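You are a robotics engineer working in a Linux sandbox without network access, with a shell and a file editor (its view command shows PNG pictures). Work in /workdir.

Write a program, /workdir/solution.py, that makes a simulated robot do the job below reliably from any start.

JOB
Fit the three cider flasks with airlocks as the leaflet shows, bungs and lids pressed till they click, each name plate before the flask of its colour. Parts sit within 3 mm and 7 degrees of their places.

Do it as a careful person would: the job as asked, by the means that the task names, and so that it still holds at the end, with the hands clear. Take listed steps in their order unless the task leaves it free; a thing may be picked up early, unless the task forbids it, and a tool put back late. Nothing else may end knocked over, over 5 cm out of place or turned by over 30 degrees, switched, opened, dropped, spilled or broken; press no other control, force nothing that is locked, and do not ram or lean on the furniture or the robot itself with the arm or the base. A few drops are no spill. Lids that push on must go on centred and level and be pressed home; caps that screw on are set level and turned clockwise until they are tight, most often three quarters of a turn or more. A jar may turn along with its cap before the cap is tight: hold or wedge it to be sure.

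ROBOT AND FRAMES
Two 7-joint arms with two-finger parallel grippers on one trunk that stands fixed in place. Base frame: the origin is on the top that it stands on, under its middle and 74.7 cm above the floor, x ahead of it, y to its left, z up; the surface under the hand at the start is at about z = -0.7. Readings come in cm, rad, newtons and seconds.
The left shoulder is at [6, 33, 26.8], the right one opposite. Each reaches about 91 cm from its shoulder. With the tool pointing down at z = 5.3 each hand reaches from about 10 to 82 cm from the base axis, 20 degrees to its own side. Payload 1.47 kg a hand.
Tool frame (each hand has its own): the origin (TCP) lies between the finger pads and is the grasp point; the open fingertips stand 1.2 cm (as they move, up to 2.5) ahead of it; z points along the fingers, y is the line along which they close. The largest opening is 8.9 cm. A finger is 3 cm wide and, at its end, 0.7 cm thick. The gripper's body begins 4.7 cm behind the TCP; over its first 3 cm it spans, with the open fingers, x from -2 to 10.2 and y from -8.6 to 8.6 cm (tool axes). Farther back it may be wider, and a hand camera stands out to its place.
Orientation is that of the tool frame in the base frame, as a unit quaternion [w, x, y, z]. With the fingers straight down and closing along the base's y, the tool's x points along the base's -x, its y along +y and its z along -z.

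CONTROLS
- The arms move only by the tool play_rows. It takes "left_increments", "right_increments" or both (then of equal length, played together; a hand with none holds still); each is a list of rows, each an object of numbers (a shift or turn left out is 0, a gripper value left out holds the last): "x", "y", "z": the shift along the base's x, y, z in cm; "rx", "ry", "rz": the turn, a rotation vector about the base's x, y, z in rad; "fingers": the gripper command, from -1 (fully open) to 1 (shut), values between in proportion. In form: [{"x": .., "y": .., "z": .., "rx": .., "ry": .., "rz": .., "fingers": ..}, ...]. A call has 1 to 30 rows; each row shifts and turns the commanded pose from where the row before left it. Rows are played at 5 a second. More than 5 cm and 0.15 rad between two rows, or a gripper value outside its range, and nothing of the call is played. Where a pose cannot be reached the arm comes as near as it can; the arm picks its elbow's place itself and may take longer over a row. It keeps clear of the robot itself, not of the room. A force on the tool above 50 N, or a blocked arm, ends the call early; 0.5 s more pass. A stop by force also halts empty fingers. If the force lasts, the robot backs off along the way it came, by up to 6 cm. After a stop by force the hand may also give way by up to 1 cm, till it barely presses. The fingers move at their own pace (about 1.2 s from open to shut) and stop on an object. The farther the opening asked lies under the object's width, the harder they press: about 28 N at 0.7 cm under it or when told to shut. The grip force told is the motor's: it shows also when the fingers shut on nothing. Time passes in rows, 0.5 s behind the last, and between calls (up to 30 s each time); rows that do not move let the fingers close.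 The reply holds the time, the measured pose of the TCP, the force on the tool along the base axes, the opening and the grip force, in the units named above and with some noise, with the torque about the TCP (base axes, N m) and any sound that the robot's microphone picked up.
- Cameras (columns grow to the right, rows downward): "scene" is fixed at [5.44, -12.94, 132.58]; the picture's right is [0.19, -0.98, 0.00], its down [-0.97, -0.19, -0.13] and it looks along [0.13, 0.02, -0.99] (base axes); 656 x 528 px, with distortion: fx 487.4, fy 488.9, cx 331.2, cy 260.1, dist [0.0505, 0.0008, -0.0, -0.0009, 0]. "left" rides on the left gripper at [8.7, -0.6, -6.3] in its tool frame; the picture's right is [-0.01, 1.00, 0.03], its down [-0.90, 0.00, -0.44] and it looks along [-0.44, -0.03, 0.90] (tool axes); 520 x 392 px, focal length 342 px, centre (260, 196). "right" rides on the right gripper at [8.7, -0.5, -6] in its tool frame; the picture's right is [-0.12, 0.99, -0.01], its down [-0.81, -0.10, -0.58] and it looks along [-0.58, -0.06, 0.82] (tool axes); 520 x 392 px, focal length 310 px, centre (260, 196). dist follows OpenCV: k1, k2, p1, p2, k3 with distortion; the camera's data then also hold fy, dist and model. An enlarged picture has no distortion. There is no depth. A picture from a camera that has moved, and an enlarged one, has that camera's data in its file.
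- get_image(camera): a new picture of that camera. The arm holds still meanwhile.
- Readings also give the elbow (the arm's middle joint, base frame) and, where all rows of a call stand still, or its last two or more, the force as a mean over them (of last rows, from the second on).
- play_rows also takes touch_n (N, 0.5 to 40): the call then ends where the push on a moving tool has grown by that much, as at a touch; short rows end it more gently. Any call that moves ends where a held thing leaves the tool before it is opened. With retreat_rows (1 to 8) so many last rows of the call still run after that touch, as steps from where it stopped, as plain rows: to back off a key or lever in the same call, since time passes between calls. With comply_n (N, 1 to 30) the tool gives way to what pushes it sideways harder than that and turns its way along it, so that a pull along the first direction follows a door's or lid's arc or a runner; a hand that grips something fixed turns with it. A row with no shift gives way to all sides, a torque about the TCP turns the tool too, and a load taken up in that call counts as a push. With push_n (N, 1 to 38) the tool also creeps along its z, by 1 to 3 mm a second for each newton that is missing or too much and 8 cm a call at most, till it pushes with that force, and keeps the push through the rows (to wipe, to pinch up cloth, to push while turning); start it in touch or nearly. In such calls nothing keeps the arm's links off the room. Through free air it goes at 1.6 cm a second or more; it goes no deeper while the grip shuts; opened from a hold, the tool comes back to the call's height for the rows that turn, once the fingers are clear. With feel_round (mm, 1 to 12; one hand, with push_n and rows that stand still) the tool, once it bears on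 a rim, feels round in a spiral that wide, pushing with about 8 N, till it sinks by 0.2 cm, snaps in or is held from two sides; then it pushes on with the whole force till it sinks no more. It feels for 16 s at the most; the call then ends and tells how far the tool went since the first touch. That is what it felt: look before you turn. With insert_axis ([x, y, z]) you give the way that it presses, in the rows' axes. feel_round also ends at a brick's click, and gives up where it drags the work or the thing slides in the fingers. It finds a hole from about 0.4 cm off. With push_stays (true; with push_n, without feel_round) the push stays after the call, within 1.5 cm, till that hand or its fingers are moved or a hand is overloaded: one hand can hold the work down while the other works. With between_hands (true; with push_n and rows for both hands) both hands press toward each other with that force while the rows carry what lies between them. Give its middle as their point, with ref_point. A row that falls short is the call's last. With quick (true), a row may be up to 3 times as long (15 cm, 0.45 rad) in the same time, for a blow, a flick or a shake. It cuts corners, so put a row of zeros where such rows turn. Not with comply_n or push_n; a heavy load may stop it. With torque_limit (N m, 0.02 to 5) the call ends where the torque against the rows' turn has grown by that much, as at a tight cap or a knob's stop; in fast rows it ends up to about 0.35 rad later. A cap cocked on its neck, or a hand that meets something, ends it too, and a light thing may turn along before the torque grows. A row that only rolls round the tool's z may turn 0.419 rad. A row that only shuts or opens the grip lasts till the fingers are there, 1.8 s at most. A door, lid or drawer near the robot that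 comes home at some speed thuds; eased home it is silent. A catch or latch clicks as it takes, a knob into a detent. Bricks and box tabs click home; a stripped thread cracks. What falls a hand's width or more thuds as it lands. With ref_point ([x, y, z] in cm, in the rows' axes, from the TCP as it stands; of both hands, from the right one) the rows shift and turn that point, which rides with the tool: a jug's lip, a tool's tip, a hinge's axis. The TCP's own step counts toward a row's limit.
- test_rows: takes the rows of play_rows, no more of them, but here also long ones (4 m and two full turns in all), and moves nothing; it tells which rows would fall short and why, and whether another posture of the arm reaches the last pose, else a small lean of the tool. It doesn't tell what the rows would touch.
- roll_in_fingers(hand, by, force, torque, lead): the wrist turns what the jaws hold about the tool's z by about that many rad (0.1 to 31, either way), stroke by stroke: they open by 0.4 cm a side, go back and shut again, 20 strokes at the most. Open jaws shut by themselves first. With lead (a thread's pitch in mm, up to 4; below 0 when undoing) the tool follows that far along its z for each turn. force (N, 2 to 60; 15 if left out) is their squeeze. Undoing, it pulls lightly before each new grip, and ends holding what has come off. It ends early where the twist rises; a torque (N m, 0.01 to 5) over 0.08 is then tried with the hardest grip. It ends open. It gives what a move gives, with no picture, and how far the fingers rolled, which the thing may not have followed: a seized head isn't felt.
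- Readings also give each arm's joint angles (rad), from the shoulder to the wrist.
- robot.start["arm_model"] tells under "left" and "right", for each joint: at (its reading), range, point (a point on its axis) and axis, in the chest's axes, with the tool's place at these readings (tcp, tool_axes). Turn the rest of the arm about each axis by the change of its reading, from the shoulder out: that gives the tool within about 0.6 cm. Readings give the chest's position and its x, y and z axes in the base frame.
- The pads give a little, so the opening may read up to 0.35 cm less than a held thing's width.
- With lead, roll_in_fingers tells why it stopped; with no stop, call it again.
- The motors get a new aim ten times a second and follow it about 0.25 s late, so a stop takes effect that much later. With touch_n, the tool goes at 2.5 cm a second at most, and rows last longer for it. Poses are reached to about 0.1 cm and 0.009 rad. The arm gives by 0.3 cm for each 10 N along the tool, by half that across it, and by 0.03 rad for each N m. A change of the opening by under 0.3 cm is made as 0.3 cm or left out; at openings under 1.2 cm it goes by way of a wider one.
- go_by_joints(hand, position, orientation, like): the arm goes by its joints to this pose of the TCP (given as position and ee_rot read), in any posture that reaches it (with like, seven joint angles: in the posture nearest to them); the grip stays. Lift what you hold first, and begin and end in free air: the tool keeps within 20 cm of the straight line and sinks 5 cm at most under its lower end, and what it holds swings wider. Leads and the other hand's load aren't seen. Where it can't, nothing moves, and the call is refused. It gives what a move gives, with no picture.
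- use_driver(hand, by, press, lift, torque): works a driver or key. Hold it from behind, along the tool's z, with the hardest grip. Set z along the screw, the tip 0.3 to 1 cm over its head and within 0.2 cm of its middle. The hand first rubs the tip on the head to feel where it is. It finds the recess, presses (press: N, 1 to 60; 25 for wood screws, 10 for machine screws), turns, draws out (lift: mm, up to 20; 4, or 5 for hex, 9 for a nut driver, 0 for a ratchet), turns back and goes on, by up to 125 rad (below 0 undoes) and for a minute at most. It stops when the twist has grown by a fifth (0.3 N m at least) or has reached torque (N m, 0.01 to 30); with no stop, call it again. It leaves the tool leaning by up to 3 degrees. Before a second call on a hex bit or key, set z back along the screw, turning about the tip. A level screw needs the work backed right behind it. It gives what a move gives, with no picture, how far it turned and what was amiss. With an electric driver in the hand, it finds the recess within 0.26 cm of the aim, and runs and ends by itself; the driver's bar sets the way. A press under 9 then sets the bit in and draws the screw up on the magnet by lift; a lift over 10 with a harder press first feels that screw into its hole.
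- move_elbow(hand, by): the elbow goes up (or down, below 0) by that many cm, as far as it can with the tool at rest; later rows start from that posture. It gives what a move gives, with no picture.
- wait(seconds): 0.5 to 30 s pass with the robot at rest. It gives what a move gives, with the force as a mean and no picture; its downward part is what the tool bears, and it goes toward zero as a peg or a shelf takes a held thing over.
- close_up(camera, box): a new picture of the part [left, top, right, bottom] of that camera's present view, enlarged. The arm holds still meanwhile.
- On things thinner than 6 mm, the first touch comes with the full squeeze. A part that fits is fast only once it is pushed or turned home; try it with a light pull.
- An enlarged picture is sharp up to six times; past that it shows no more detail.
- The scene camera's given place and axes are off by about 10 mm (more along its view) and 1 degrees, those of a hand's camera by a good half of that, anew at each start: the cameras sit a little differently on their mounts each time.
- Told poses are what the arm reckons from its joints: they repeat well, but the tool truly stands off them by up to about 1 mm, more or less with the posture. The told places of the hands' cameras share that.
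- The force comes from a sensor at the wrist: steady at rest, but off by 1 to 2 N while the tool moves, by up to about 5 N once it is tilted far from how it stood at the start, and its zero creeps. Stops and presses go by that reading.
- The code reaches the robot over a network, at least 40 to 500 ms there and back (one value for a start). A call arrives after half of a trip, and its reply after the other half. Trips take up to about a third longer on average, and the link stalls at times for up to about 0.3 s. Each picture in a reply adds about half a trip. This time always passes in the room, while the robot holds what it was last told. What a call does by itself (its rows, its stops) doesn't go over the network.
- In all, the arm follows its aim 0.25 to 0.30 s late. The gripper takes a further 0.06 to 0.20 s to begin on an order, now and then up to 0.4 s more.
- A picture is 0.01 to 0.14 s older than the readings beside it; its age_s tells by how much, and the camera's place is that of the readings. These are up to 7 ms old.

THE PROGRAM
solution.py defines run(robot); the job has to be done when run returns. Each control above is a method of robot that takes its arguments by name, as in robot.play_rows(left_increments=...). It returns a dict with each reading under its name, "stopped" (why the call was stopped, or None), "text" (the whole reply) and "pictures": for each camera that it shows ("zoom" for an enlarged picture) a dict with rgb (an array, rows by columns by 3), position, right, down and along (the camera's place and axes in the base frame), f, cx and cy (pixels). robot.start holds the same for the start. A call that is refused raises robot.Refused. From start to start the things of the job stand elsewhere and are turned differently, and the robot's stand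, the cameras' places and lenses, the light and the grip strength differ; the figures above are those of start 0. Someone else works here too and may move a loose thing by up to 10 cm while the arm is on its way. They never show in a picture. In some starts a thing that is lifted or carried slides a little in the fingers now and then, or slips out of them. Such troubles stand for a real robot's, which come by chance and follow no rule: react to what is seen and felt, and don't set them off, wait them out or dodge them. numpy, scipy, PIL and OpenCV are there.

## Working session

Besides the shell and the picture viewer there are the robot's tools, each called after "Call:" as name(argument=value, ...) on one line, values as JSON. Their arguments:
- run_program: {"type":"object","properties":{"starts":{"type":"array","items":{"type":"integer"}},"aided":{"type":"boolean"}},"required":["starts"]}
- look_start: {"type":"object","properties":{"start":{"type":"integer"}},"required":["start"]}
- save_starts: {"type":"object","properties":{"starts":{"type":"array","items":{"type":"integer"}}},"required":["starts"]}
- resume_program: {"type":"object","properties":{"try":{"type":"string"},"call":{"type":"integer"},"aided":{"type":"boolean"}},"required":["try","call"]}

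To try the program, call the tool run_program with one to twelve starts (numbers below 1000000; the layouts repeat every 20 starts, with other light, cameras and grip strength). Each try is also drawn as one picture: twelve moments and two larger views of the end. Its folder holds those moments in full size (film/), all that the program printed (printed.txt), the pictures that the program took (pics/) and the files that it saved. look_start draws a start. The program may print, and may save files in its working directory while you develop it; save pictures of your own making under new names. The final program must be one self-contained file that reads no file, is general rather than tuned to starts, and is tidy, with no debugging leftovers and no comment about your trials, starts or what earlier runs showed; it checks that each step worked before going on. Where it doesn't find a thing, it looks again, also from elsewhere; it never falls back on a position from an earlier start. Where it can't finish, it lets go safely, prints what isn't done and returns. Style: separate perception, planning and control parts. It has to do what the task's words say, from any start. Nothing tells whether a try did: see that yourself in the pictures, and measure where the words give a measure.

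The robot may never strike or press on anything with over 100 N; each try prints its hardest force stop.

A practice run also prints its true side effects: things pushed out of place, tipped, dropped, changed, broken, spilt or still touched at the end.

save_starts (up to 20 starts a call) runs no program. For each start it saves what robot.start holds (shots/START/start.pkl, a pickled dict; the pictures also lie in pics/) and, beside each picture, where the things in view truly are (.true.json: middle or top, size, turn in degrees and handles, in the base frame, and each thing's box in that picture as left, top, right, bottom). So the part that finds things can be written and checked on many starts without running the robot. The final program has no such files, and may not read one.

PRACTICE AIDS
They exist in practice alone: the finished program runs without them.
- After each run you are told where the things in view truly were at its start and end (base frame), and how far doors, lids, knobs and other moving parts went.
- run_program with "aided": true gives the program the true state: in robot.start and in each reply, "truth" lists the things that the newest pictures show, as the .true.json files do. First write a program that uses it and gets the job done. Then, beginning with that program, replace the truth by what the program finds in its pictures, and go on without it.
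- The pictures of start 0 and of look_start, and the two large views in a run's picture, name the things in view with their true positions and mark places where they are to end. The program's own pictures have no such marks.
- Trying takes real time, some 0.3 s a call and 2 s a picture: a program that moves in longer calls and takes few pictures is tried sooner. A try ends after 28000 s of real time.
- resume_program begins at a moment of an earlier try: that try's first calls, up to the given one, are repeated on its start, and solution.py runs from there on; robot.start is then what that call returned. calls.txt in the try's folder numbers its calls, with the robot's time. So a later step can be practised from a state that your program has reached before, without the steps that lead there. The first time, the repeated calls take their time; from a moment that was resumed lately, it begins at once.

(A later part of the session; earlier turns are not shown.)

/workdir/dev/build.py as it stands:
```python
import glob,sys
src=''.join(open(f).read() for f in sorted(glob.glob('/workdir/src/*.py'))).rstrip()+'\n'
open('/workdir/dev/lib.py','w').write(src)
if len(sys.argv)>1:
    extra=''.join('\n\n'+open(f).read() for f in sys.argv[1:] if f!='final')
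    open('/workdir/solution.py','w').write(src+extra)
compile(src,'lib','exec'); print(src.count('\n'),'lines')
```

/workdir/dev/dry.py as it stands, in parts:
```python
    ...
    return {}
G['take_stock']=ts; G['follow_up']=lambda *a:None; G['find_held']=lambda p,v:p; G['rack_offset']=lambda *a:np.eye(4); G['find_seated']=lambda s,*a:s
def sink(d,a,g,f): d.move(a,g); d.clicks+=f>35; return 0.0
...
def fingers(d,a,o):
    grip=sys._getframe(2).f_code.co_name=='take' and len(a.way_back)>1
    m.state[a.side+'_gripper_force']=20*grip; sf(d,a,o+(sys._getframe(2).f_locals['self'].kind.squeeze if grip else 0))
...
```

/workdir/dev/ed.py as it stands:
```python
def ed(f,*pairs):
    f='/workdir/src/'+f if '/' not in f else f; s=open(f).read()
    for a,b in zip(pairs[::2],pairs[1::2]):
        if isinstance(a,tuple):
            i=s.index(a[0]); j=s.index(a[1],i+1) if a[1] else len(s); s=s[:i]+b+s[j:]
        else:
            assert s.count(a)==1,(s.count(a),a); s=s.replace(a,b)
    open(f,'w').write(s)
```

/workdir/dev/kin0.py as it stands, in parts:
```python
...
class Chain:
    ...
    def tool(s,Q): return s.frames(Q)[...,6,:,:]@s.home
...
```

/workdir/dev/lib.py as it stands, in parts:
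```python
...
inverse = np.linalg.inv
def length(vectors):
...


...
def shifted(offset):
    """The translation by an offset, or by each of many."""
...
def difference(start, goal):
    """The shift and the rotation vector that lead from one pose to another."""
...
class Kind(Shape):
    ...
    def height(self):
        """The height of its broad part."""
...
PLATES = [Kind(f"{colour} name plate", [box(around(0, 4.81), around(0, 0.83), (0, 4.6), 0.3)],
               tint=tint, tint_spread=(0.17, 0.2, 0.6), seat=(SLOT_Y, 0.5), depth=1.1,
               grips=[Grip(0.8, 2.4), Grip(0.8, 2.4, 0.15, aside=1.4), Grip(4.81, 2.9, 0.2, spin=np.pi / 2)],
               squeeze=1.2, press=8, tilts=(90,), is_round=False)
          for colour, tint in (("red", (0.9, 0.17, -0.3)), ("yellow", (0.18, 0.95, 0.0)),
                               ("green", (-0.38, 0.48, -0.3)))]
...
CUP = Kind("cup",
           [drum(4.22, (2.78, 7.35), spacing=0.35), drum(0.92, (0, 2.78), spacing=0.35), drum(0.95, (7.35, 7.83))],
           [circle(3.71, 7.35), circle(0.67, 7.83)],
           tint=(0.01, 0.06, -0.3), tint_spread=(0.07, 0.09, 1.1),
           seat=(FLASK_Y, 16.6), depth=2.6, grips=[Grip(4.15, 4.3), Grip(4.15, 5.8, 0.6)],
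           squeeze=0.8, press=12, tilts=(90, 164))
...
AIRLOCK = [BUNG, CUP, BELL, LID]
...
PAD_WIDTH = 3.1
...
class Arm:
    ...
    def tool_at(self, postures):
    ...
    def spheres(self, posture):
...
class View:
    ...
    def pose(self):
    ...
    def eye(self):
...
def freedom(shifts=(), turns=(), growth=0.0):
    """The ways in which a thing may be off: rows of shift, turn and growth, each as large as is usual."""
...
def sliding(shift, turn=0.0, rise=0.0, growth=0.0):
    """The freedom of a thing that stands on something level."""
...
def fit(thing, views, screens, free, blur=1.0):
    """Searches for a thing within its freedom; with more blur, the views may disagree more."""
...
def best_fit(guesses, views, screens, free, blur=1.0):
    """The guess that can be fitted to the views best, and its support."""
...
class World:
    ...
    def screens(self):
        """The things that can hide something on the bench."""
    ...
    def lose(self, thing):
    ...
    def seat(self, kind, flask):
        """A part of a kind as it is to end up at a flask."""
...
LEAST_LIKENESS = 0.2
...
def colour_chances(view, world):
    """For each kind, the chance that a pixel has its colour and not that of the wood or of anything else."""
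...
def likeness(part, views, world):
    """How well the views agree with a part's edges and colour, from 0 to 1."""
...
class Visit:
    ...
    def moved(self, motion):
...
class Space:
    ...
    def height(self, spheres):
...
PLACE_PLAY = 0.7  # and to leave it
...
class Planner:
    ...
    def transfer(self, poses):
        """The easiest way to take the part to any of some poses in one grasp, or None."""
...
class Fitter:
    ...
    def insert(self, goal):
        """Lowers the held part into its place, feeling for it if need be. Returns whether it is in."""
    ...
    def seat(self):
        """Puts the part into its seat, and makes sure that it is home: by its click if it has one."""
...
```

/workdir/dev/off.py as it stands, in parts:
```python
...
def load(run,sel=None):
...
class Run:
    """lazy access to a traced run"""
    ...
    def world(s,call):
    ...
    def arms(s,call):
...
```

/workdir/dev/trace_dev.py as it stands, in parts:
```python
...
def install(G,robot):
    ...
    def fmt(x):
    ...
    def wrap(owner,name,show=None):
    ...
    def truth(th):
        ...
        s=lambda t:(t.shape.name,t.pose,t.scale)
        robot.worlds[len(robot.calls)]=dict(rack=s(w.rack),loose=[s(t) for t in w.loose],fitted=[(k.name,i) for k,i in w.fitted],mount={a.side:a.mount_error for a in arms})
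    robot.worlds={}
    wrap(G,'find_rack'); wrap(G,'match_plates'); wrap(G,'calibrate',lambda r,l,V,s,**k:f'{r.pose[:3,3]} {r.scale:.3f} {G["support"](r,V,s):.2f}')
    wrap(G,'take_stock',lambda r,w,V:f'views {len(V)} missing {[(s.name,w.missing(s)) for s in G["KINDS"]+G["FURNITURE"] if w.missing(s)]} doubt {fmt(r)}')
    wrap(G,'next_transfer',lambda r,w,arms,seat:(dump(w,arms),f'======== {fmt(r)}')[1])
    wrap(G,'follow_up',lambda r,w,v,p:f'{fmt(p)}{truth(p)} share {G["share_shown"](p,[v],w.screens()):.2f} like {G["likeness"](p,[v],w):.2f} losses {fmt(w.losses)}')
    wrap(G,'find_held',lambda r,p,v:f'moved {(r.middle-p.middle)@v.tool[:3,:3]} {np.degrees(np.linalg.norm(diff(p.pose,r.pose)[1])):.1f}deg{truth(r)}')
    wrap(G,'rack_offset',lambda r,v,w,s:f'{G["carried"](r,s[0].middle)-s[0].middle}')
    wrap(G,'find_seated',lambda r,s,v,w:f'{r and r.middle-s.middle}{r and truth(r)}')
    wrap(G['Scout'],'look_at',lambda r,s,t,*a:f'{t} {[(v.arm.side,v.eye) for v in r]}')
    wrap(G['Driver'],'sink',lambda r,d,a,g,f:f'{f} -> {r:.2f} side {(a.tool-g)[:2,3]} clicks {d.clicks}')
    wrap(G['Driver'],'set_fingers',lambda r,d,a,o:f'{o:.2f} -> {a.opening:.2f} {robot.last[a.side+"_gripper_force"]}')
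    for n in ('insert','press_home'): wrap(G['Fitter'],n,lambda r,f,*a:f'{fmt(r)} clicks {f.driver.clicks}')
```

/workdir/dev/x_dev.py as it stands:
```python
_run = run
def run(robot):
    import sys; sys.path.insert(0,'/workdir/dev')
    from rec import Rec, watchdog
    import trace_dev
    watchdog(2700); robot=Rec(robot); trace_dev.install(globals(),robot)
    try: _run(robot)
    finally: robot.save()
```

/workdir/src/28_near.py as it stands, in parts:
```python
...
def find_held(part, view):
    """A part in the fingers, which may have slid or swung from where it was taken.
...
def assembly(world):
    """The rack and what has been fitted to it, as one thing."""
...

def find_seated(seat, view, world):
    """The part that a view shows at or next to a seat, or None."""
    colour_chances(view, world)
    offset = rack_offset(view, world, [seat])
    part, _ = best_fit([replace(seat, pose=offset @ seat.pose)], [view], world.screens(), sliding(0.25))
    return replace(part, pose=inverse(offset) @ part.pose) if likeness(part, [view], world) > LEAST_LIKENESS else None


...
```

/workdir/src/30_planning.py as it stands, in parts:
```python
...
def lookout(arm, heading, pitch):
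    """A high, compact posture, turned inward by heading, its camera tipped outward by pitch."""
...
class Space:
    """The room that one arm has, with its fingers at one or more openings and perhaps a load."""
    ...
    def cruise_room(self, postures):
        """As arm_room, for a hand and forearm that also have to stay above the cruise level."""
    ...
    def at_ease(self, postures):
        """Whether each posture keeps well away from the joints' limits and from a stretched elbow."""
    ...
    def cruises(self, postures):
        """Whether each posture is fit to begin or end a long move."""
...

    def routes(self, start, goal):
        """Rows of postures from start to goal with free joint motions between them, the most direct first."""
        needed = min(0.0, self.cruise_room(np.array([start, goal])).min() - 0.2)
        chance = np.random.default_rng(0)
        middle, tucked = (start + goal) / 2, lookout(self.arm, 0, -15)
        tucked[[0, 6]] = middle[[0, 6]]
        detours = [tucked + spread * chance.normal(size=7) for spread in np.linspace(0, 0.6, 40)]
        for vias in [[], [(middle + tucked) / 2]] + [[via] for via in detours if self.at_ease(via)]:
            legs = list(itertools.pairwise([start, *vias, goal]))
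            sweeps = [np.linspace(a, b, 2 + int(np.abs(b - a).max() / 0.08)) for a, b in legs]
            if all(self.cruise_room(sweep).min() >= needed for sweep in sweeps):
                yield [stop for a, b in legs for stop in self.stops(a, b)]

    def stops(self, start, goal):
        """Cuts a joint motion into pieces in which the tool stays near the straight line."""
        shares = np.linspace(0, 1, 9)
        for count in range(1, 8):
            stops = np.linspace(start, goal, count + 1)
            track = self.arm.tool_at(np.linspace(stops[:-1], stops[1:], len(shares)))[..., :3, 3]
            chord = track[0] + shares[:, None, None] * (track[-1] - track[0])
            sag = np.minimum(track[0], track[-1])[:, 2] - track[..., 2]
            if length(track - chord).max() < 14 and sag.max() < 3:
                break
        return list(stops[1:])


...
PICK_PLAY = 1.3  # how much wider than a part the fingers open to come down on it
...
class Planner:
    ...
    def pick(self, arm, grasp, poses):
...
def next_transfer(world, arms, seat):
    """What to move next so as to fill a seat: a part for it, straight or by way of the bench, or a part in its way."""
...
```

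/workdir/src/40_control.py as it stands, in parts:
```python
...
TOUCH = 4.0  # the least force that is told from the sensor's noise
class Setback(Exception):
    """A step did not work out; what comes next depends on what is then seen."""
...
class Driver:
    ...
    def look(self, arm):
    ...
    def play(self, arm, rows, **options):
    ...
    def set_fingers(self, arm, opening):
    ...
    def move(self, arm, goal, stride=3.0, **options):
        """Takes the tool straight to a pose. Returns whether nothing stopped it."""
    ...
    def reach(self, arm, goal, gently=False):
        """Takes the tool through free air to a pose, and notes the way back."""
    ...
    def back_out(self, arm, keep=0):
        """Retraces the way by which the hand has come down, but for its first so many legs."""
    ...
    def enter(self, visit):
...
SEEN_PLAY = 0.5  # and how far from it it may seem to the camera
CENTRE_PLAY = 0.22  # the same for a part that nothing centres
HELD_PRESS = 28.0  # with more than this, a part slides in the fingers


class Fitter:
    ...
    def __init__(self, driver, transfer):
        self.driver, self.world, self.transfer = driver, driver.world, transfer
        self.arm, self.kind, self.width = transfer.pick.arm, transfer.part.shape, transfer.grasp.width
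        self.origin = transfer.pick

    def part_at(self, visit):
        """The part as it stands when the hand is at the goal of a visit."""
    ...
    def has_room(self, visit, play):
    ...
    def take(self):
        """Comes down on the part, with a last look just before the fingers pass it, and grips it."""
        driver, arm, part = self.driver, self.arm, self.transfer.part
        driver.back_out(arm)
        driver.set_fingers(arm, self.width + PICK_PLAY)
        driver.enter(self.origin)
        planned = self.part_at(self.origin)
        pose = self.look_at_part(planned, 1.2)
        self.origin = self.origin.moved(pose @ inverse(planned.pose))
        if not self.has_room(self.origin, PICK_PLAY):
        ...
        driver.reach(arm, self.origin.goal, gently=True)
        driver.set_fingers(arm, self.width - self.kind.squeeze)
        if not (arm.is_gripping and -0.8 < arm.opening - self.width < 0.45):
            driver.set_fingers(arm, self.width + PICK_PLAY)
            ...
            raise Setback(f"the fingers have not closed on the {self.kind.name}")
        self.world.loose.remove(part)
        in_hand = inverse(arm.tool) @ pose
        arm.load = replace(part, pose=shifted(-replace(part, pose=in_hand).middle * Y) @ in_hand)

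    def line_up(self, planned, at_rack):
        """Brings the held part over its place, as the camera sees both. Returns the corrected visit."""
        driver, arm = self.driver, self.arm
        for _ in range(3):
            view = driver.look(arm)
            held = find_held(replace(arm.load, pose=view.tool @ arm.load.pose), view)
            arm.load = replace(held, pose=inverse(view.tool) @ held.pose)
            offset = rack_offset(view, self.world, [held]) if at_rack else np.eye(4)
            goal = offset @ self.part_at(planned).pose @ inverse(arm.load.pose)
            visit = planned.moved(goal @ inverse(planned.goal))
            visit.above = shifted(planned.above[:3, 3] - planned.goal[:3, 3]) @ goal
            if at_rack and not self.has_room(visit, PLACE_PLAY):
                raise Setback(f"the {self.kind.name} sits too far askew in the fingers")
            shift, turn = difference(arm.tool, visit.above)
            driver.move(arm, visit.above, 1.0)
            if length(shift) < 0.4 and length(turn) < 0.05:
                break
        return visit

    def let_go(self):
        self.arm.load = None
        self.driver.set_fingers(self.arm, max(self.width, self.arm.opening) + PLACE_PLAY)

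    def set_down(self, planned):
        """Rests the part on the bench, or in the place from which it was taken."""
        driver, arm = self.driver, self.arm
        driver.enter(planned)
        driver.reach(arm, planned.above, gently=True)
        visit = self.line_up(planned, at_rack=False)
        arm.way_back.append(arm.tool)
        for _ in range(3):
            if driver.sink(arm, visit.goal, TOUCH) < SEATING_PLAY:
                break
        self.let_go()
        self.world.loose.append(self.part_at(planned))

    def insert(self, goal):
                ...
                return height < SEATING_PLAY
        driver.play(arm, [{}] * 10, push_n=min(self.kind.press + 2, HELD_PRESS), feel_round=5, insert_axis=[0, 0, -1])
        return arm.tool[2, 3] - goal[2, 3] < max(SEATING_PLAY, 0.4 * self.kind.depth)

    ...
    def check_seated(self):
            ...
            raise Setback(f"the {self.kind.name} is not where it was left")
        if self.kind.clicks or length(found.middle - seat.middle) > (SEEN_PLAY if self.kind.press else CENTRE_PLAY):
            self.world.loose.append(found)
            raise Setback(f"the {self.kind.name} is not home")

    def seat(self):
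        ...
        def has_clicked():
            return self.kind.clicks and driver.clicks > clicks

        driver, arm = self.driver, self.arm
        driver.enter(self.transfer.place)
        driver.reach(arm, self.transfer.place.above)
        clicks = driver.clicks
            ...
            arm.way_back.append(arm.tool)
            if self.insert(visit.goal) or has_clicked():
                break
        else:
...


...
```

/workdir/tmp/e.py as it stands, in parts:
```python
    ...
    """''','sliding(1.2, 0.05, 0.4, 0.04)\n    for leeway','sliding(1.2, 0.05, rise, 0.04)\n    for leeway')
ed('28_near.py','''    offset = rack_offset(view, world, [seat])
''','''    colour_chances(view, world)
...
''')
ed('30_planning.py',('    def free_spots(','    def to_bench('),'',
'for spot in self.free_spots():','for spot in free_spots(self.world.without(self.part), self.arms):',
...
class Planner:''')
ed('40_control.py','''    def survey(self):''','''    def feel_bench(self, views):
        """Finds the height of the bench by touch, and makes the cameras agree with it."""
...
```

```bash
cd /workdir; cp -r src tmp/src_ctx8; python - <<'E'
import sys; sys.path.insert(0,'dev')
from ed import ed
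ed('30_planning.py',('    def routes(self, start, goal):','    def stops(self'),'''    def detours(self, start, goal, count=500):
        """Postures at cruise level by way of which a joint motion might go, the nearest first."""
        chance, tucked = np.random.default_rng(0), lookout(self.arm, 0, -15)
        tucked[[0, 6]] = (start + goal)[[0, 6]] / 2
        vias = chance.dirichlet((1, 1, 0.5), count) @ [start, goal, tucked]
        vias += np.linspace(0, 1.2, count)[:, None] * chance.normal(size=(count, 7))
        vias = vias[self.cruises(vias)]
        return vias[np.argsort(length(vias - start) ** 2 + length(vias - goal) ** 2)]

    def routes(self, start, goal):
        """Rows of postures from start to goal with free joint motions between them, the most direct first."""
        def is_free(here, there):
            sweep = np.linspace(here, there, 2 + int(np.abs(there - here).max() / 0.08))
            return self.cruise_room(sweep).min() >= needed

        needed = min(0.0, self.cruise_room(np.array([start, goal])).min() - 0.2)
        if is_free(start, goal):
            yield self.stops(start, goal)
        firsts, lasts = [], []
        for via in self.detours(start, goal):
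            chains = []
            if is_free(start, via):
                firsts.append(via)
                chains = [[via, last] for last in lasts]
            if is_free(via, goal):
                lasts.append(via)
                chains = [[via] if first is via else [first, via] for first in firsts]
            for chain in sorted(chains, key=lambda chain: length(chain[-1] - chain[0]))[:4]:
                if is_free(chain[0], chain[-1]):
                    yield [stop for leg in itertools.pairwise([start, *chain, goal]) for stop in self.stops(*leg)]
                    break

''')
E
python dev/build.py; cat > tmp/t.py <<'E'
import sys; sys.path.insert(0,'/workdir/dev')
from off import *
R=Run('022')
def old(self,start,goal):
        needed = min(0.0, self.cruise_room(np.array([start, goal])).min() - 0.2)
        chance = np.random.default_rng(0)
        middle, tucked = (start + goal) / 2, lookout(self.arm, 0, -15)
        tucked[[0, 6]] = middle[[0, 6]]
        detours = [tucked + spread * chance.normal(size=7) for spread in np.linspace(0, 0.6, 40)]
        for vias in [[], [(middle + tucked) / 2]] + [[via] for via in detours if self.at_ease(via)]:
            legs = list(itertools.pairwise([start, *vias, goal]))
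            sweeps = [np.linspace(a, b, 2 + int(np.abs(b - a).max() / 0.08)) for a, b in legs]
            if all(self.cruise_room(sweep).min() >= needed for sweep in sweeps):
                yield [stop for a, b in legs for stop in self.stops(a, b)]
for c,k,f in ((86,PLATES[2],2),(329,CUP,2)):
    w=R.world(c); arms=R.arms(c); T=next_transfer(w,arms,w.seat(k,f)); a=T.pick.arm; o=arms[a is arms[0]]
    sp=Space(w,a,o.spheres(o.posture),T.grasp.width+PICK_PLAY)
    s,g=a.posture,T.pick.entry_posture
    t=time.time(); r=next(sp.routes(s,g),None); print(np.array(r),time.time()-t)
rng=np.random.default_rng(1); Q=rng.uniform(a.lowest,a.highest,(6000,7)); Q=Q[sp.at_ease(Q)&(np.abs(Q)<3.14).all(1)]; tl_=a.tool_at(Q); Q=Q[(tl_[:,2,2]<-0.3)&(tl_[:,2,3]<60)&(tl_[:,0,3]>0)]; Q=Q[sp.cruises(Q)]; print(len(Q))
res=[]
for i in range(60):
    s,g=Q[rng.choice(len(Q),2,replace=False)]; t=time.time(); r=next(sp.routes(s,g),[]); t=time.time()-t; res.append((len(next(old(sp,s,g),[])),len(r),t))
res=np.array(res); print((res[:,:2]>0).mean(0),res[:,2].max(),res[(res[:,:2]>0).all(1)].mean(0))
E
python tmp/t.py
```

```text
2256 lines
[[ 1.82  0.62 -1.86  1.92 -0.15  1.76  1.75]
 [ 1.48  0.82 -2.2   2.25 -0.09  1.08  1.18]] 0.12134122848510742
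[[-0.33  0.21 -0.31  1.38 -0.02  2.12  0.55]
 [-0.94  0.06 -1.06  1.44 -0.06  1.72  0.89]
 [-0.53  0.75 -1.32  1.52 -0.36  2.24  1.37]
 [-1.13  1.01 -1.78  2.15 -0.42  1.83  1.35]
 [-1.73  1.27 -2.24  2.78 -0.48  1.41  1.33]] 0.1166069507598877
60
[0.92 0.98] 2.9583849906921387 [2.82 2.78 0.14]
```

```bash
cd /workdir; python - <<'E'
import sys; sys.path.insert(0,'dev')
from ed import ed
ed('28_near.py',('def find_seated(',''),'''def find_standing(plate, view, world):
    """A plate that is known to stand upright between the fingers, but not how far along them."""
    colour_chances(view, world)
    along, across, _ = plate.pose[:3, :3].T
    guesses = [replace(plate, pose=shifted(shift * along) @ plate.pose) for shift in (0.0, -0.8, 0.8)]
    return best_fit(guesses, [view], (), freedom([0.5 * along, 0.1 * across]))[0]


def find_seated(seat, view, world):
    """The part that a view shows at or next to a seat, or None. In doubt it stands upright."""
    colour_chances(view, world)
    offset = rack_offset(view, world, seat)
    expected = [replace(seat, pose=offset @ seat.pose)]
    upright, score = best_fit(expected, [view], world.screens(), sliding(0.25))
    cocked, cocked_score = best_fit(expected, [view], world.screens(), freedom(0.3 * np.eye(3), 0.15 * np.eye(3)))
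    part = cocked if cocked_score > 1.25 * score else upright
    return replace(part, pose=inverse(offset) @ part.pose) if likeness(part, [view], world) > LEAST_LIKENESS else None


def rack_offset(view, world, part):
    """The motion that takes the rack from where it is thought to be to where a view shows it behind a part.

    Down at the plates, too little of it is in view to tell its height.
    """
    whole = assembly(world)
    free = freedom(0.2 * np.eye(3), 0.004 * np.eye(3)) if part.shape in AIRLOCK else sliding(0.15, 0.004)
    return fit(whole, [view], [part], free).pose @ inverse(whole.pose)


''')
ed('40_control.py',
'''HELD_PRESS = 28.0  # with more than this, a part slides in the fingers
''','''HELD_PRESS = 28.0  # with more than this, a part slides in the fingers
BEFORE_SLOT = 0.8  # how far in front of its slot a plate is stood to be gripped anew
''',
('''        driver.set_fingers(arm, self.width - self.kind.squeeze)
''','''    def let_go(self):'''),'''        self.world.loose.remove(part)
        self.grip(replace(part, pose=pose))

    def grip(self, part):
        """Closes the fingers on a part, which centres it between them."""
        driver, arm = self.driver, self.arm
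        driver.set_fingers(arm, self.width - self.kind.squeeze)
        if not (arm.is_gripping and -0.8 < arm.opening - self.width < 0.45):
            self.world.lose(part)
            driver.set_fingers(arm, self.width + PICK_PLAY)
            raise Setback(f"the fingers have not closed on the {self.kind.name}")
        in_hand = inverse(arm.tool) @ part.pose
        arm.load = replace(part, pose=shifted(-replace(part, pose=in_hand).middle * Y) @ in_hand)

    def corrected(self, planned, view, held, at_rack):
        """A visit, corrected by where a view shows the held part and, if it goes there, the rack."""
        self.arm.load = replace(held, pose=inverse(view.tool) @ held.pose)
        offset = rack_offset(view, self.world, held) if at_rack else np.eye(4)
        goal = offset @ self.part_at(planned).pose @ inverse(self.arm.load.pose)
        visit = planned.moved(goal @ inverse(planned.goal))
        visit.above = shifted(planned.above[:3, 3] - planned.goal[:3, 3]) @ goal
        if at_rack and not self.has_room(visit, PLACE_PLAY):
            raise Setback(f"the {self.kind.name} sits too far askew in the fingers")
        return visit

    def line_up(self, planned, at_rack):
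        """Brings the held part over its place, as the camera sees both. Returns the corrected visit."""
        driver, arm = self.driver, self.arm
        driver.reach(arm, planned.above, gently=not at_rack)
        for _ in range(3):
            view = driver.look(arm)
            held = find_held(replace(arm.load, pose=view.tool @ arm.load.pose), view)
            visit = self.corrected(planned, view, held, at_rack)
            shift, turn = difference(arm.tool, visit.above)
            driver.move(arm, visit.above, 1.0)
            if length(shift) < 0.4 and length(turn) < 0.05:
                break
        return visit

    def square_up(self, planned):
        """As line_up, for a plate that is held by its faces.

        The camera sees it edge-on and can't tell how it has swung, so it is first stood on the board and gripped anew.
        """
        driver, arm, seat = self.driver, self.arm, self.transfer.seat
        stand = planned.moved(shifted(self.kind.depth * seat.scale * Z - BEFORE_SLOT * seat.pose[:3, 1]))
        driver.reach(arm, stand.above)
        arm.way_back.append(arm.tool)
        driver.sink(arm, stand.goal, TOUCH)
        self.let_go()
        driver.move(arm, stand.goal, 1.0)
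        self.grip(self.part_at(stand))
        view = driver.look(arm)
        visit = self.corrected(planned, view, find_standing(self.part_at(stand), view, self.world), at_rack=True)
        driver.move(arm, shifted((visit.above[2, 3] - arm.tool[2, 3]) * Z) @ arm.tool, 1.0)
        arm.way_back.pop()
        driver.move(arm, visit.above, 0.5)
        return visit

''',
'''        driver.reach(arm, planned.above, gently=True)
        visit = self.line_up(planned, at_rack=False)''','''        visit = self.line_up(planned, at_rack=False)''',
'''        driver.play(arm, [{}] * 10, push_n''','''        if self.is_edge_on:
            return False
        driver.play(arm, [{}] * 10, push_n''',
'''        self.origin = transfer.pick
''','''        self.origin = transfer.pick
        self.is_edge_on = self.kind in PLATES and self.width < PAD_WIDTH
''',
'''        if self.kind.clicks or length(found.middle - seat.middle) > (SEEN_PLAY if self.kind.press else CENTRE_PLAY):
''','''        is_off = length(found.middle - seat.middle) > (SEEN_PLAY if self.kind.press else CENTRE_PLAY)
        if self.kind.clicks or is_off or found.pose[2, 2] < np.cos(SEEN_TILT):
''',
'''HELD_PRESS = 28.0''','''SEEN_TILT = 0.12
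HELD_PRESS = 28.0''',
('''        driver.enter(self.transfer.place)
''','''            if self.insert('''),'''        driver.enter(place)
        clicks = driver.clicks
        for along in (0.0, 0.0, 0.2, -0.2):
            driver.back_out(arm, keep=1)
            visit = self.square_up(place) if self.is_edge_on else self.line_up(place, at_rack=True)
            if along and self.kind in PLATES:
                visit = visit.moved(shifted(along * self.transfer.seat.pose[:3, 0]))
                driver.move(arm, visit.above)
            arm.way_back.append(arm.tool)
''',
'''            return self.kind.clicks and driver.clicks > clicks

        driver, arm = self.driver, self.arm
''','''            return self.kind.clicks and driver.clicks > clicks

        driver, arm, place = self.driver, self.arm, self.transfer.place
''')
ed('dev/trace_dev.py',"s[0].middle)-s[0].middle","s.middle)-s.middle","    wrap(G,'rack_offset'","    wrap(G,'find_standing',lambda r,p,v,w:f'moved {(r.middle-p.middle)@p.pose[:3,:3]}{truth(r)}')\n    wrap(G,'rack_offset'",
"{r and r.middle-s.middle}{r and truth(r)}","{r and r.middle-s.middle}{r and fmt(r).split(\"]\")[1]}{r and truth(r)}")
ed('dev/dry.py',"G['find_held']=lambda p,v:p;","G['find_held']=G['find_standing']=lambda p,*v:p;","sys._getframe(2).f_code.co_name=='take'","sys._getframe(2).f_code.co_name=='grip'")
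E
python dev/build.py dev/x_dev.py; cd tmp; timeout 500 python ../dev/dry.py 3 2>&1 | cut -c1-200 | (sed -n 16,45p; echo ...; tail -3);  timeout 500 python ../dev/dry.py 3 2>&1 | tail -3
```

```text
2309 lines
  29    0 next_transfer ======== right yellow name plate@[ 17.5  -69.6    2.67]/0 w0.8 tilt 38->38 seat True q[-0.98  0.56 -0.52  1.9   0.48  1.43  0.11] q[ 0.94 -0.38 -0.16  3.02 -0.51  1.1  -0.3 ] 
  30    0 set_fingers 2.07 -> 2.07 0 
  34    0 follow_up yellow name plate@[ 17.5  -69.6    2.67]/0 share 0.24 like 0.05 losses [] 
  36    0 follow_up yellow name plate@[ 17.5  -69.6    2.67]/0 share 0.00 like 0.00 losses [] 
  39    0 set_fingers -0.43 -> 0.77 20 
  47    0 sink 4.0 -> 0.00 side [-0. -0.] clicks 0 
  48    0 set_fingers 1.47 -> 1.47 0 
  50    0 set_fingers -0.43 -> 0.77 20 
  51    0 find_standing moved [0. 0. 0.] 
  51    0 rack_offset [0. 0. 0.] 
  55    0 sink 4.0 -> 0.00 side [-0. -0.] clicks 0 
  55    0 insert True clicks 0 
  56    0 sink 8 -> 0.00 side [0. 0.] clicks 0 
  57    0 set_fingers 1.47 -> 1.47 0 
  60    0 find_seated [0. 0. 0.]/0 
  61    0 next_transfer ======== right red name plate@[ 15.3  -76.7    2.67]/0 w0.8 tilt 38->38 seat True q[-1.81  0.74  0.4   1.59 -0.    1.47  0.45] q[-0.42 -0.28  1.51  2.68 -0.    1.08 -0.48] (3s)
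  62    0 set_fingers 2.07 -> 2.07 0 
  66    0 follow_up red name plate@[ 15.3  -76.7    2.67]/0 share 0.00 like 0.00 losses [] 
  68    0 follow_up red name plate@[ 15.3  -76.7    2.67]/0 share 0.00 like 0.00 losses [] 
  71    0 set_fingers -0.43 -> 0.77 20 
  79    0 sink 4.0 -> 0.00 side [-0.    0.01] clicks 0 
  80    0 set_fingers 1.47 -> 1.47 0 
  82    0 set_fingers -0.43 -> 0.77 20 
  83    0 find_standing moved [0. 0. 0.] 
  83    0 rack_offset [0. 0. 0.] 
  87    0 sink 4.0 -> 0.00 side [-0. -0.] clicks 0 
  87    0 insert True clicks 0 
  88    0 sink 8 -> 0.00 side [0. 0.] clicks 0 
  89    0 set_fingers 1.47 -> 1.47 0 
  92    0 find_seated [0. 0. 0.]/0 
...
 446    0 press_home None clicks 6 
All three flasks are fitted.
451 20.058316707611084
```

Call:
run_program(starts=[103,115], aided=true)

```text
start 103: the program ran to its end; ended at 1222 s after 631 calls; force stops 0; side effects: none; picture: runs/023_start103/film.png
truly, at the start (base frame, cm): airlock cup middle [9.4, 4.9, 3.6], turned 150.0 degrees; airlock bell middle [46.5, 4.6, 1.6], turned 153.0 degrees; red name plate middle [15.3, -76.7, 2.7], turned 73.0 degrees; airlock cup middle [42.5, -27.6, 3.6], turned 42.0 degrees; airlock bell middle [46.6, -15.1, 1.6], turned 132.0 degrees; yellow name plate middle [17.5, -69.6, 2.7], turned 73.0 degrees; airlock cup middle [37.2, 3.6, 1.8], turned -94.0 degrees; airlock bell middle [19.3, 8.9, 1.6], turned 164.0 degrees; green name plate middle [19.6, -62.4, 2.7], turned -109.0 degrees; rubber bung middle [44.8, -36.3, 1.3], turned -66.0 degrees; airlock lid middle [50.1, 12.5, 1.1], turned -168.0 degrees; rubber bung middle [46.1, -45.2, 1.3], turned 66.0 degrees; airlock lid middle [41.1, -1.5, 1.1], turned -128.0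 degrees; rubber bung middle [34.3, -68.4, 1.3], turned 104.0 degrees; airlock lid middle [41.1, -59.1, 1.1], turned 13.0 degrees; leaflet middle [65.8, -1.6, 14.2], turned -96.0 degrees
truly, at the end (base frame, cm): airlock cup middle [29.9, -21.2, 19.6], turned 114.0 degrees; airlock bell middle [29.8, -21.1, 21.9], turned 129.0 degrees; red name plate middle [20.5, -20.3, 2.6], turned -96.0 degrees; airlock cup middle [27.6, -45.1, 19.6], turned 6.0 degrees; yellow name plate middle [19.4, -32.2, 2.6], turned -96.0 degrees; green name plate middle [18.2, -44.3, 2.6], turned -96.0 degrees; rubber bung middle [29.9, -21.2, 16.9], turned 104.0 degrees; airlock lid middle [29.9, -21.2, 23.4], turned -156.0 degrees; rubber bung middle [27.6, -45.1, 16.9], turned 127.0 degrees; airlock lid middle [27.6, -45.1, 23.4], turned 8.0 degrees
.44 0.1 
 561 1091 follow_up lid@[50.   12.47  1.05]/0 err[-0.1  -0.03 -0.05]/0 share 1.00 like 0.57 losses [[ 34.28 -68.3    1.92]] 
 563 1096 follow_up lid@[50.05 12.46  1.05]/0 err[-0.05 -0.04 -0.05]/0 share 1.00 like 0.55 losses [[ 34.28 -68.3    1.92]] 
 566 1102 set_fingers 2.62 -> 4.00 27.8 
 573 1114 find_held moved [0.06 0.08 0.07] 0.1deg err[-0.01  0.09 -0.05]/0 
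 573 1114 rack_offset [-0.04  0.07  0.19] 
 575 1119 sink 4.0 -> 0.02 side [ 0.   -0.04] clicks 3 
 575 1119 insert True clicks 3 
  # heard 576 snap
 576 1122 sink 28.0 -> -0.11 side [ 0.05 -0.04] clicks 4 
 577 1124 set_fingers 4.82 -> 4.88 0.1 
 580 1128 next_transfer ======== left lid@[41.06 -1.58  1.05]/0 w4.1 tilt 0->0 seat True q[ 0.78  0.38 -0.    2.15  0.    0.61 -0.27] q[ 1.16  0.41 -0.    1.41  0.    1.32 -0.25] 
 581 1130 set_fingers 5.42 -> 5.40 0.1 
 584 1136 follow_up lid@[41.06 -1.54  1.05]/0 err[-0.04 -0.04 -0.05]/0 share 1.00 like 0.59 losses [[ 34.28 -68.3    1.92]] 
 586 1140 follow_up lid@[41.07 -1.51  1.05]/0 err[-0.03 -0.01 -0.05]/0 share 1.00 like 0.53 losses [[ 34.28 -68.3    1.92]] 
 589 1146 set_fingers 2.62 -> 3.92 28.0 
 596 1156 find_held moved [0.06 0.05 0.06] 0.1deg err[-0.08  0.16 -0.05]/0 
 596 1156 rack_offset [0.02 0.14 0.03] 
 598 1158 find_held moved [ 0. -0.  0.] 0.2deg err[-0.06  0.09 -0.08]/0 
 598 1158 rack_offset [0.02 0.11 0.08] 
 600 1163 sink 4.0 -> 0.09 side [ 0.03 -0.01] clicks 4 
 600 1163 insert True clicks 4 
  # heard 601 snap
 601 1166 sink 28.0 -> -0.10 side [0.01 0.05] clicks 5 
 602 1167 set_fingers 4.82 -> 4.80 0.0 
 605 1171 next_transfer ======== right lid@[ 41.03 -59.07   1.05]/0 w4.1 tilt 15->15 seat True q[-0.56  0.38 -0.07  2.1  -0.    0.92 -0.11] q[-0.47 -0.56 -0.05  2.42 -0.    1.54  0.11] 
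 606 1174 set_fingers 5.42 -> 5.44 0.0 
 611 1186 follow_up lid@[ 41.06 -59.04   1.05]/0 err[-0.04  0.06 -0.05]/0 share 1.00 like 0.53 losses [[ 34.28 -68.3    1.92]] 
 613 1191 follow_up lid@[ 41.02 -59.03   1.05]/0 err[-0.08  0.07 -0.05]/0 share 1.00 like 0.49 losses [[ 34.28 -68.3    1.92]] 
 616 1197 set_fingers 2.62 -> 4.00 28.0 
 623 1206 find_held moved [-0.03  0.   -0.02] 0.1deg err[-0.1   0.05  0.04]/0 
 623 1206 rack_offset [-0.06  0.03  0.11] 
 625 1211 sink 4.0 -> 0.11 side [ 0.06 -0.02] clicks 5 
 625 1211 insert True clicks 5 
  # heard 626 snap
 626 1214 sink 28.0 -> -0.08 side [ 0.03 -0.03] clicks 6 
 627 1215 set_fingers 4.82 -> 4.88 0.0 
All three flasks are fitted.
  # calls 631 pics 88 sim 1222 robot wall 1433 own 70

start 115: the program ran to its end; ended at 1165 s after 639 calls; force stops 0; side effects: none; picture: runs/023_start115/film.png
truly, at the start (base frame, cm): airlock cup middle [19.2, -10.1, 3.8], turned 145.0 degrees; airlock bell middle [36.0, 8.8, 1.6], turned -92.0 degrees; red name plate middle [17.1, -46.1, 2.8], turned 120.0 degrees; airlock cup middle [35.6, 19.7, 3.8], turned -5.0 degrees; airlock bell middle [52.5, -8.9, 1.6], turned 129.0 degrees; yellow name plate middle [21.2, -53.2, 2.8], turned -58.0 degrees; airlock cup middle [14.5, 5.8, 3.8], turned -65.0 degrees; airlock bell middle [40.6, -55.6, 1.6], turned -156.0 degrees; green name plate middle [25.3, -60.2, 2.8], turned -60.0 degrees; rubber bung middle [44.3, 5.5, 1.3], turned -124.0 degrees; airlock lid middle [43.4, -3.1, 1.0], turned -157.0 degrees; rubber bung middle [44.8, -16.1, 1.3], turned 110.0 degrees; airlock lid middle [33.9, -76.3, 1.0], turned -97.0 degrees; rubber bung middle [60.0, -36.2, 1.3], turned -74.0 degrees; airlock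 lid middle [49.2, -27.3, 1.0], turned 152.0 degrees; leaflet middle [64.4, 15.6, 13.4], turned -82.0 degrees
truly, at the end (base frame, cm): airlock cup middle [36.8, -39.7, 21.2], turned 93.0 degrees; airlock bell middle [35.0, -26.6, 23.7], turned -128.0 degrees; red name plate middle [23.5, -15.0, 2.7], turned 97.0 degrees; airlock cup middle [35.2, -26.7, 21.2], turned -59.0 degrees; airlock bell middle [33.3, -13.8, 23.7], turned 131.0 degrees; yellow name plate middle [25.0, -27.9, 2.7], turned 97.0 degrees; airlock cup middle [33.6, -13.7, 21.2], turned -100.0 degrees; airlock bell middle [36.7, -39.9, 23.7], turned -122.0 degrees; green name plate middle [26.6, -41.0, 2.7], turned -83.0 degrees; rubber bung middle [35.2, -26.7, 18.3], turned -162.0 degrees; airlock lid middle [35.2, -26.7, 25.4], turned 178.0 degrees; rubber bung middle [33.7, -13.7, 18.3], turned 119.0 degrees; airlock lid middle [36.8, -39.7, 25.4], turned -52.0 degrees; rubber bung middle [36.8, -39.7, 18.3], turned -80.0 degrees; airlock lid middle [33.6, -13.7, 25.4], turned 175.0 degrees
17.09 -46.12   1.82]] 
 576 1038 set_fingers 3.00 -> 4.21 27.7 
 583 1049 find_held moved [0.07 0.05 0.06] 0.1deg err[ 0.04  0.02 -0.08]/1 
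 583 1049 rack_offset [-0.07  0.01  0.04] 
 585 1054 sink 4.0 -> 0.20 side [0.09 0.02] clicks 3 
 585 1054 insert True clicks 3 
  # heard 586 snap
 586 1056 sink 28.0 -> -0.11 side [ 0.05 -0.04] clicks 4 
 587 1058 set_fingers 5.20 -> 5.18 0.0 
 590 1061 next_transfer ======== right lid@[ 49.35 -27.37   1.06]/0 w4.5 tilt 15->15 seat True q[ 0.22  0.38 -0.08  2.1  -0.    0.92 -0.12] q[ 0.57 -0.25  0.04  2.12 -0.    1.54 -0.04] 
 591 1063 set_fingers 5.80 -> 5.80 0.1 
 594 1068 follow_up lid@[ 49.26 -27.26   1.06]/0 err[0.06 0.04 0.06]/0 share 1.00 like 0.47 losses [[ 21.25 -53.27   1.82] [ 17.09 -46.12   1.82]] 
 596 1073 follow_up lid@[ 49.31 -27.23   1.06]/0 err[0.11 0.07 0.06]/0 share 1.00 like 0.38 losses [[ 21.25 -53.27   1.82] [ 17.09 -46.12   1.82]] 
 599 1078 set_fingers 3.00 -> 4.36 27.9 
 606 1088 find_held moved [0.05 0.04 0.05] 0.1deg err[ 0.05  0.08 -0.  ]/0 
 606 1088 rack_offset [-0.09  0.06  0.02] 
 608 1093 sink 4.0 -> 0.34 side [0.04 0.02] clicks 4 
 608 1093 insert True clicks 4 
  # heard 609 snap
 609 1096 sink 28.0 -> -0.09 side [0.08 0.05] clicks 5 
 610 1097 set_fingers 5.20 -> 5.26 0.0 
 613 1101 next_transfer ======== right lid@[ 33.98 -76.45   1.06]/0 w4.5 tilt 0->0 seat True q[-1.    0.44  0.    2.05 -0.    0.64  0.05] q[-0.21 -0.56 -0.    2.41 -0.    1.29 -0.07] 
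 614 1102 set_fingers 5.80 -> 5.83 0.1 
  # joints off 615 right [-0.23 -0.01  0.03  1.64 -0.    1.65  0.01] [-0.06 -0.01 -0.13  1.63 -0.    1.65  0.01] None
 618 1111 follow_up lid@[ 34.04 -76.36   1.06]/0 err[ 0.14 -0.06  0.06]/0 share 1.00 like 0.51 losses [[ 21.25 -53.27   1.82] [ 17.09 -46.12   1.82]] 
 620 1116 follow_up lid@[ 34.05 -76.42   1.06]/0 err[ 0.15 -0.12  0.06]/0 share 1.00 like 0.38 losses [[ 21.25 -53.27   1.82] [ 17.09 -46.12   1.82]] 
 623 1122 set_fingers 3.00 -> 4.61 27.9 
 630 1134 find_held moved [0.08 0.   0.08] 0.2deg err[ 0.17  0.07 -0.05]/0 
 630 1134 rack_offset [-0.04 -0.06 -0.03] 
 632 1138 sink 4.0 -> 0.83 side [ 0.06 -0.03] clicks 5 
 633 1139 sink 8.0 -> 0.79 side [ 0.08 -0.03] clicks 5 
  # stop 634 stopped in row 10 (right hand): it sank and bears again, or is held from two sides; the commanded pose is now the measured one
  # heard 634 snap
 634 1158 insert False clicks 6 
 635 1159 set_fingers 5.20 -> 5.18 0.0 
All three flasks are fitted.
  # calls 639 pics 87 sim 1165 robot wall 1390 own 82
```

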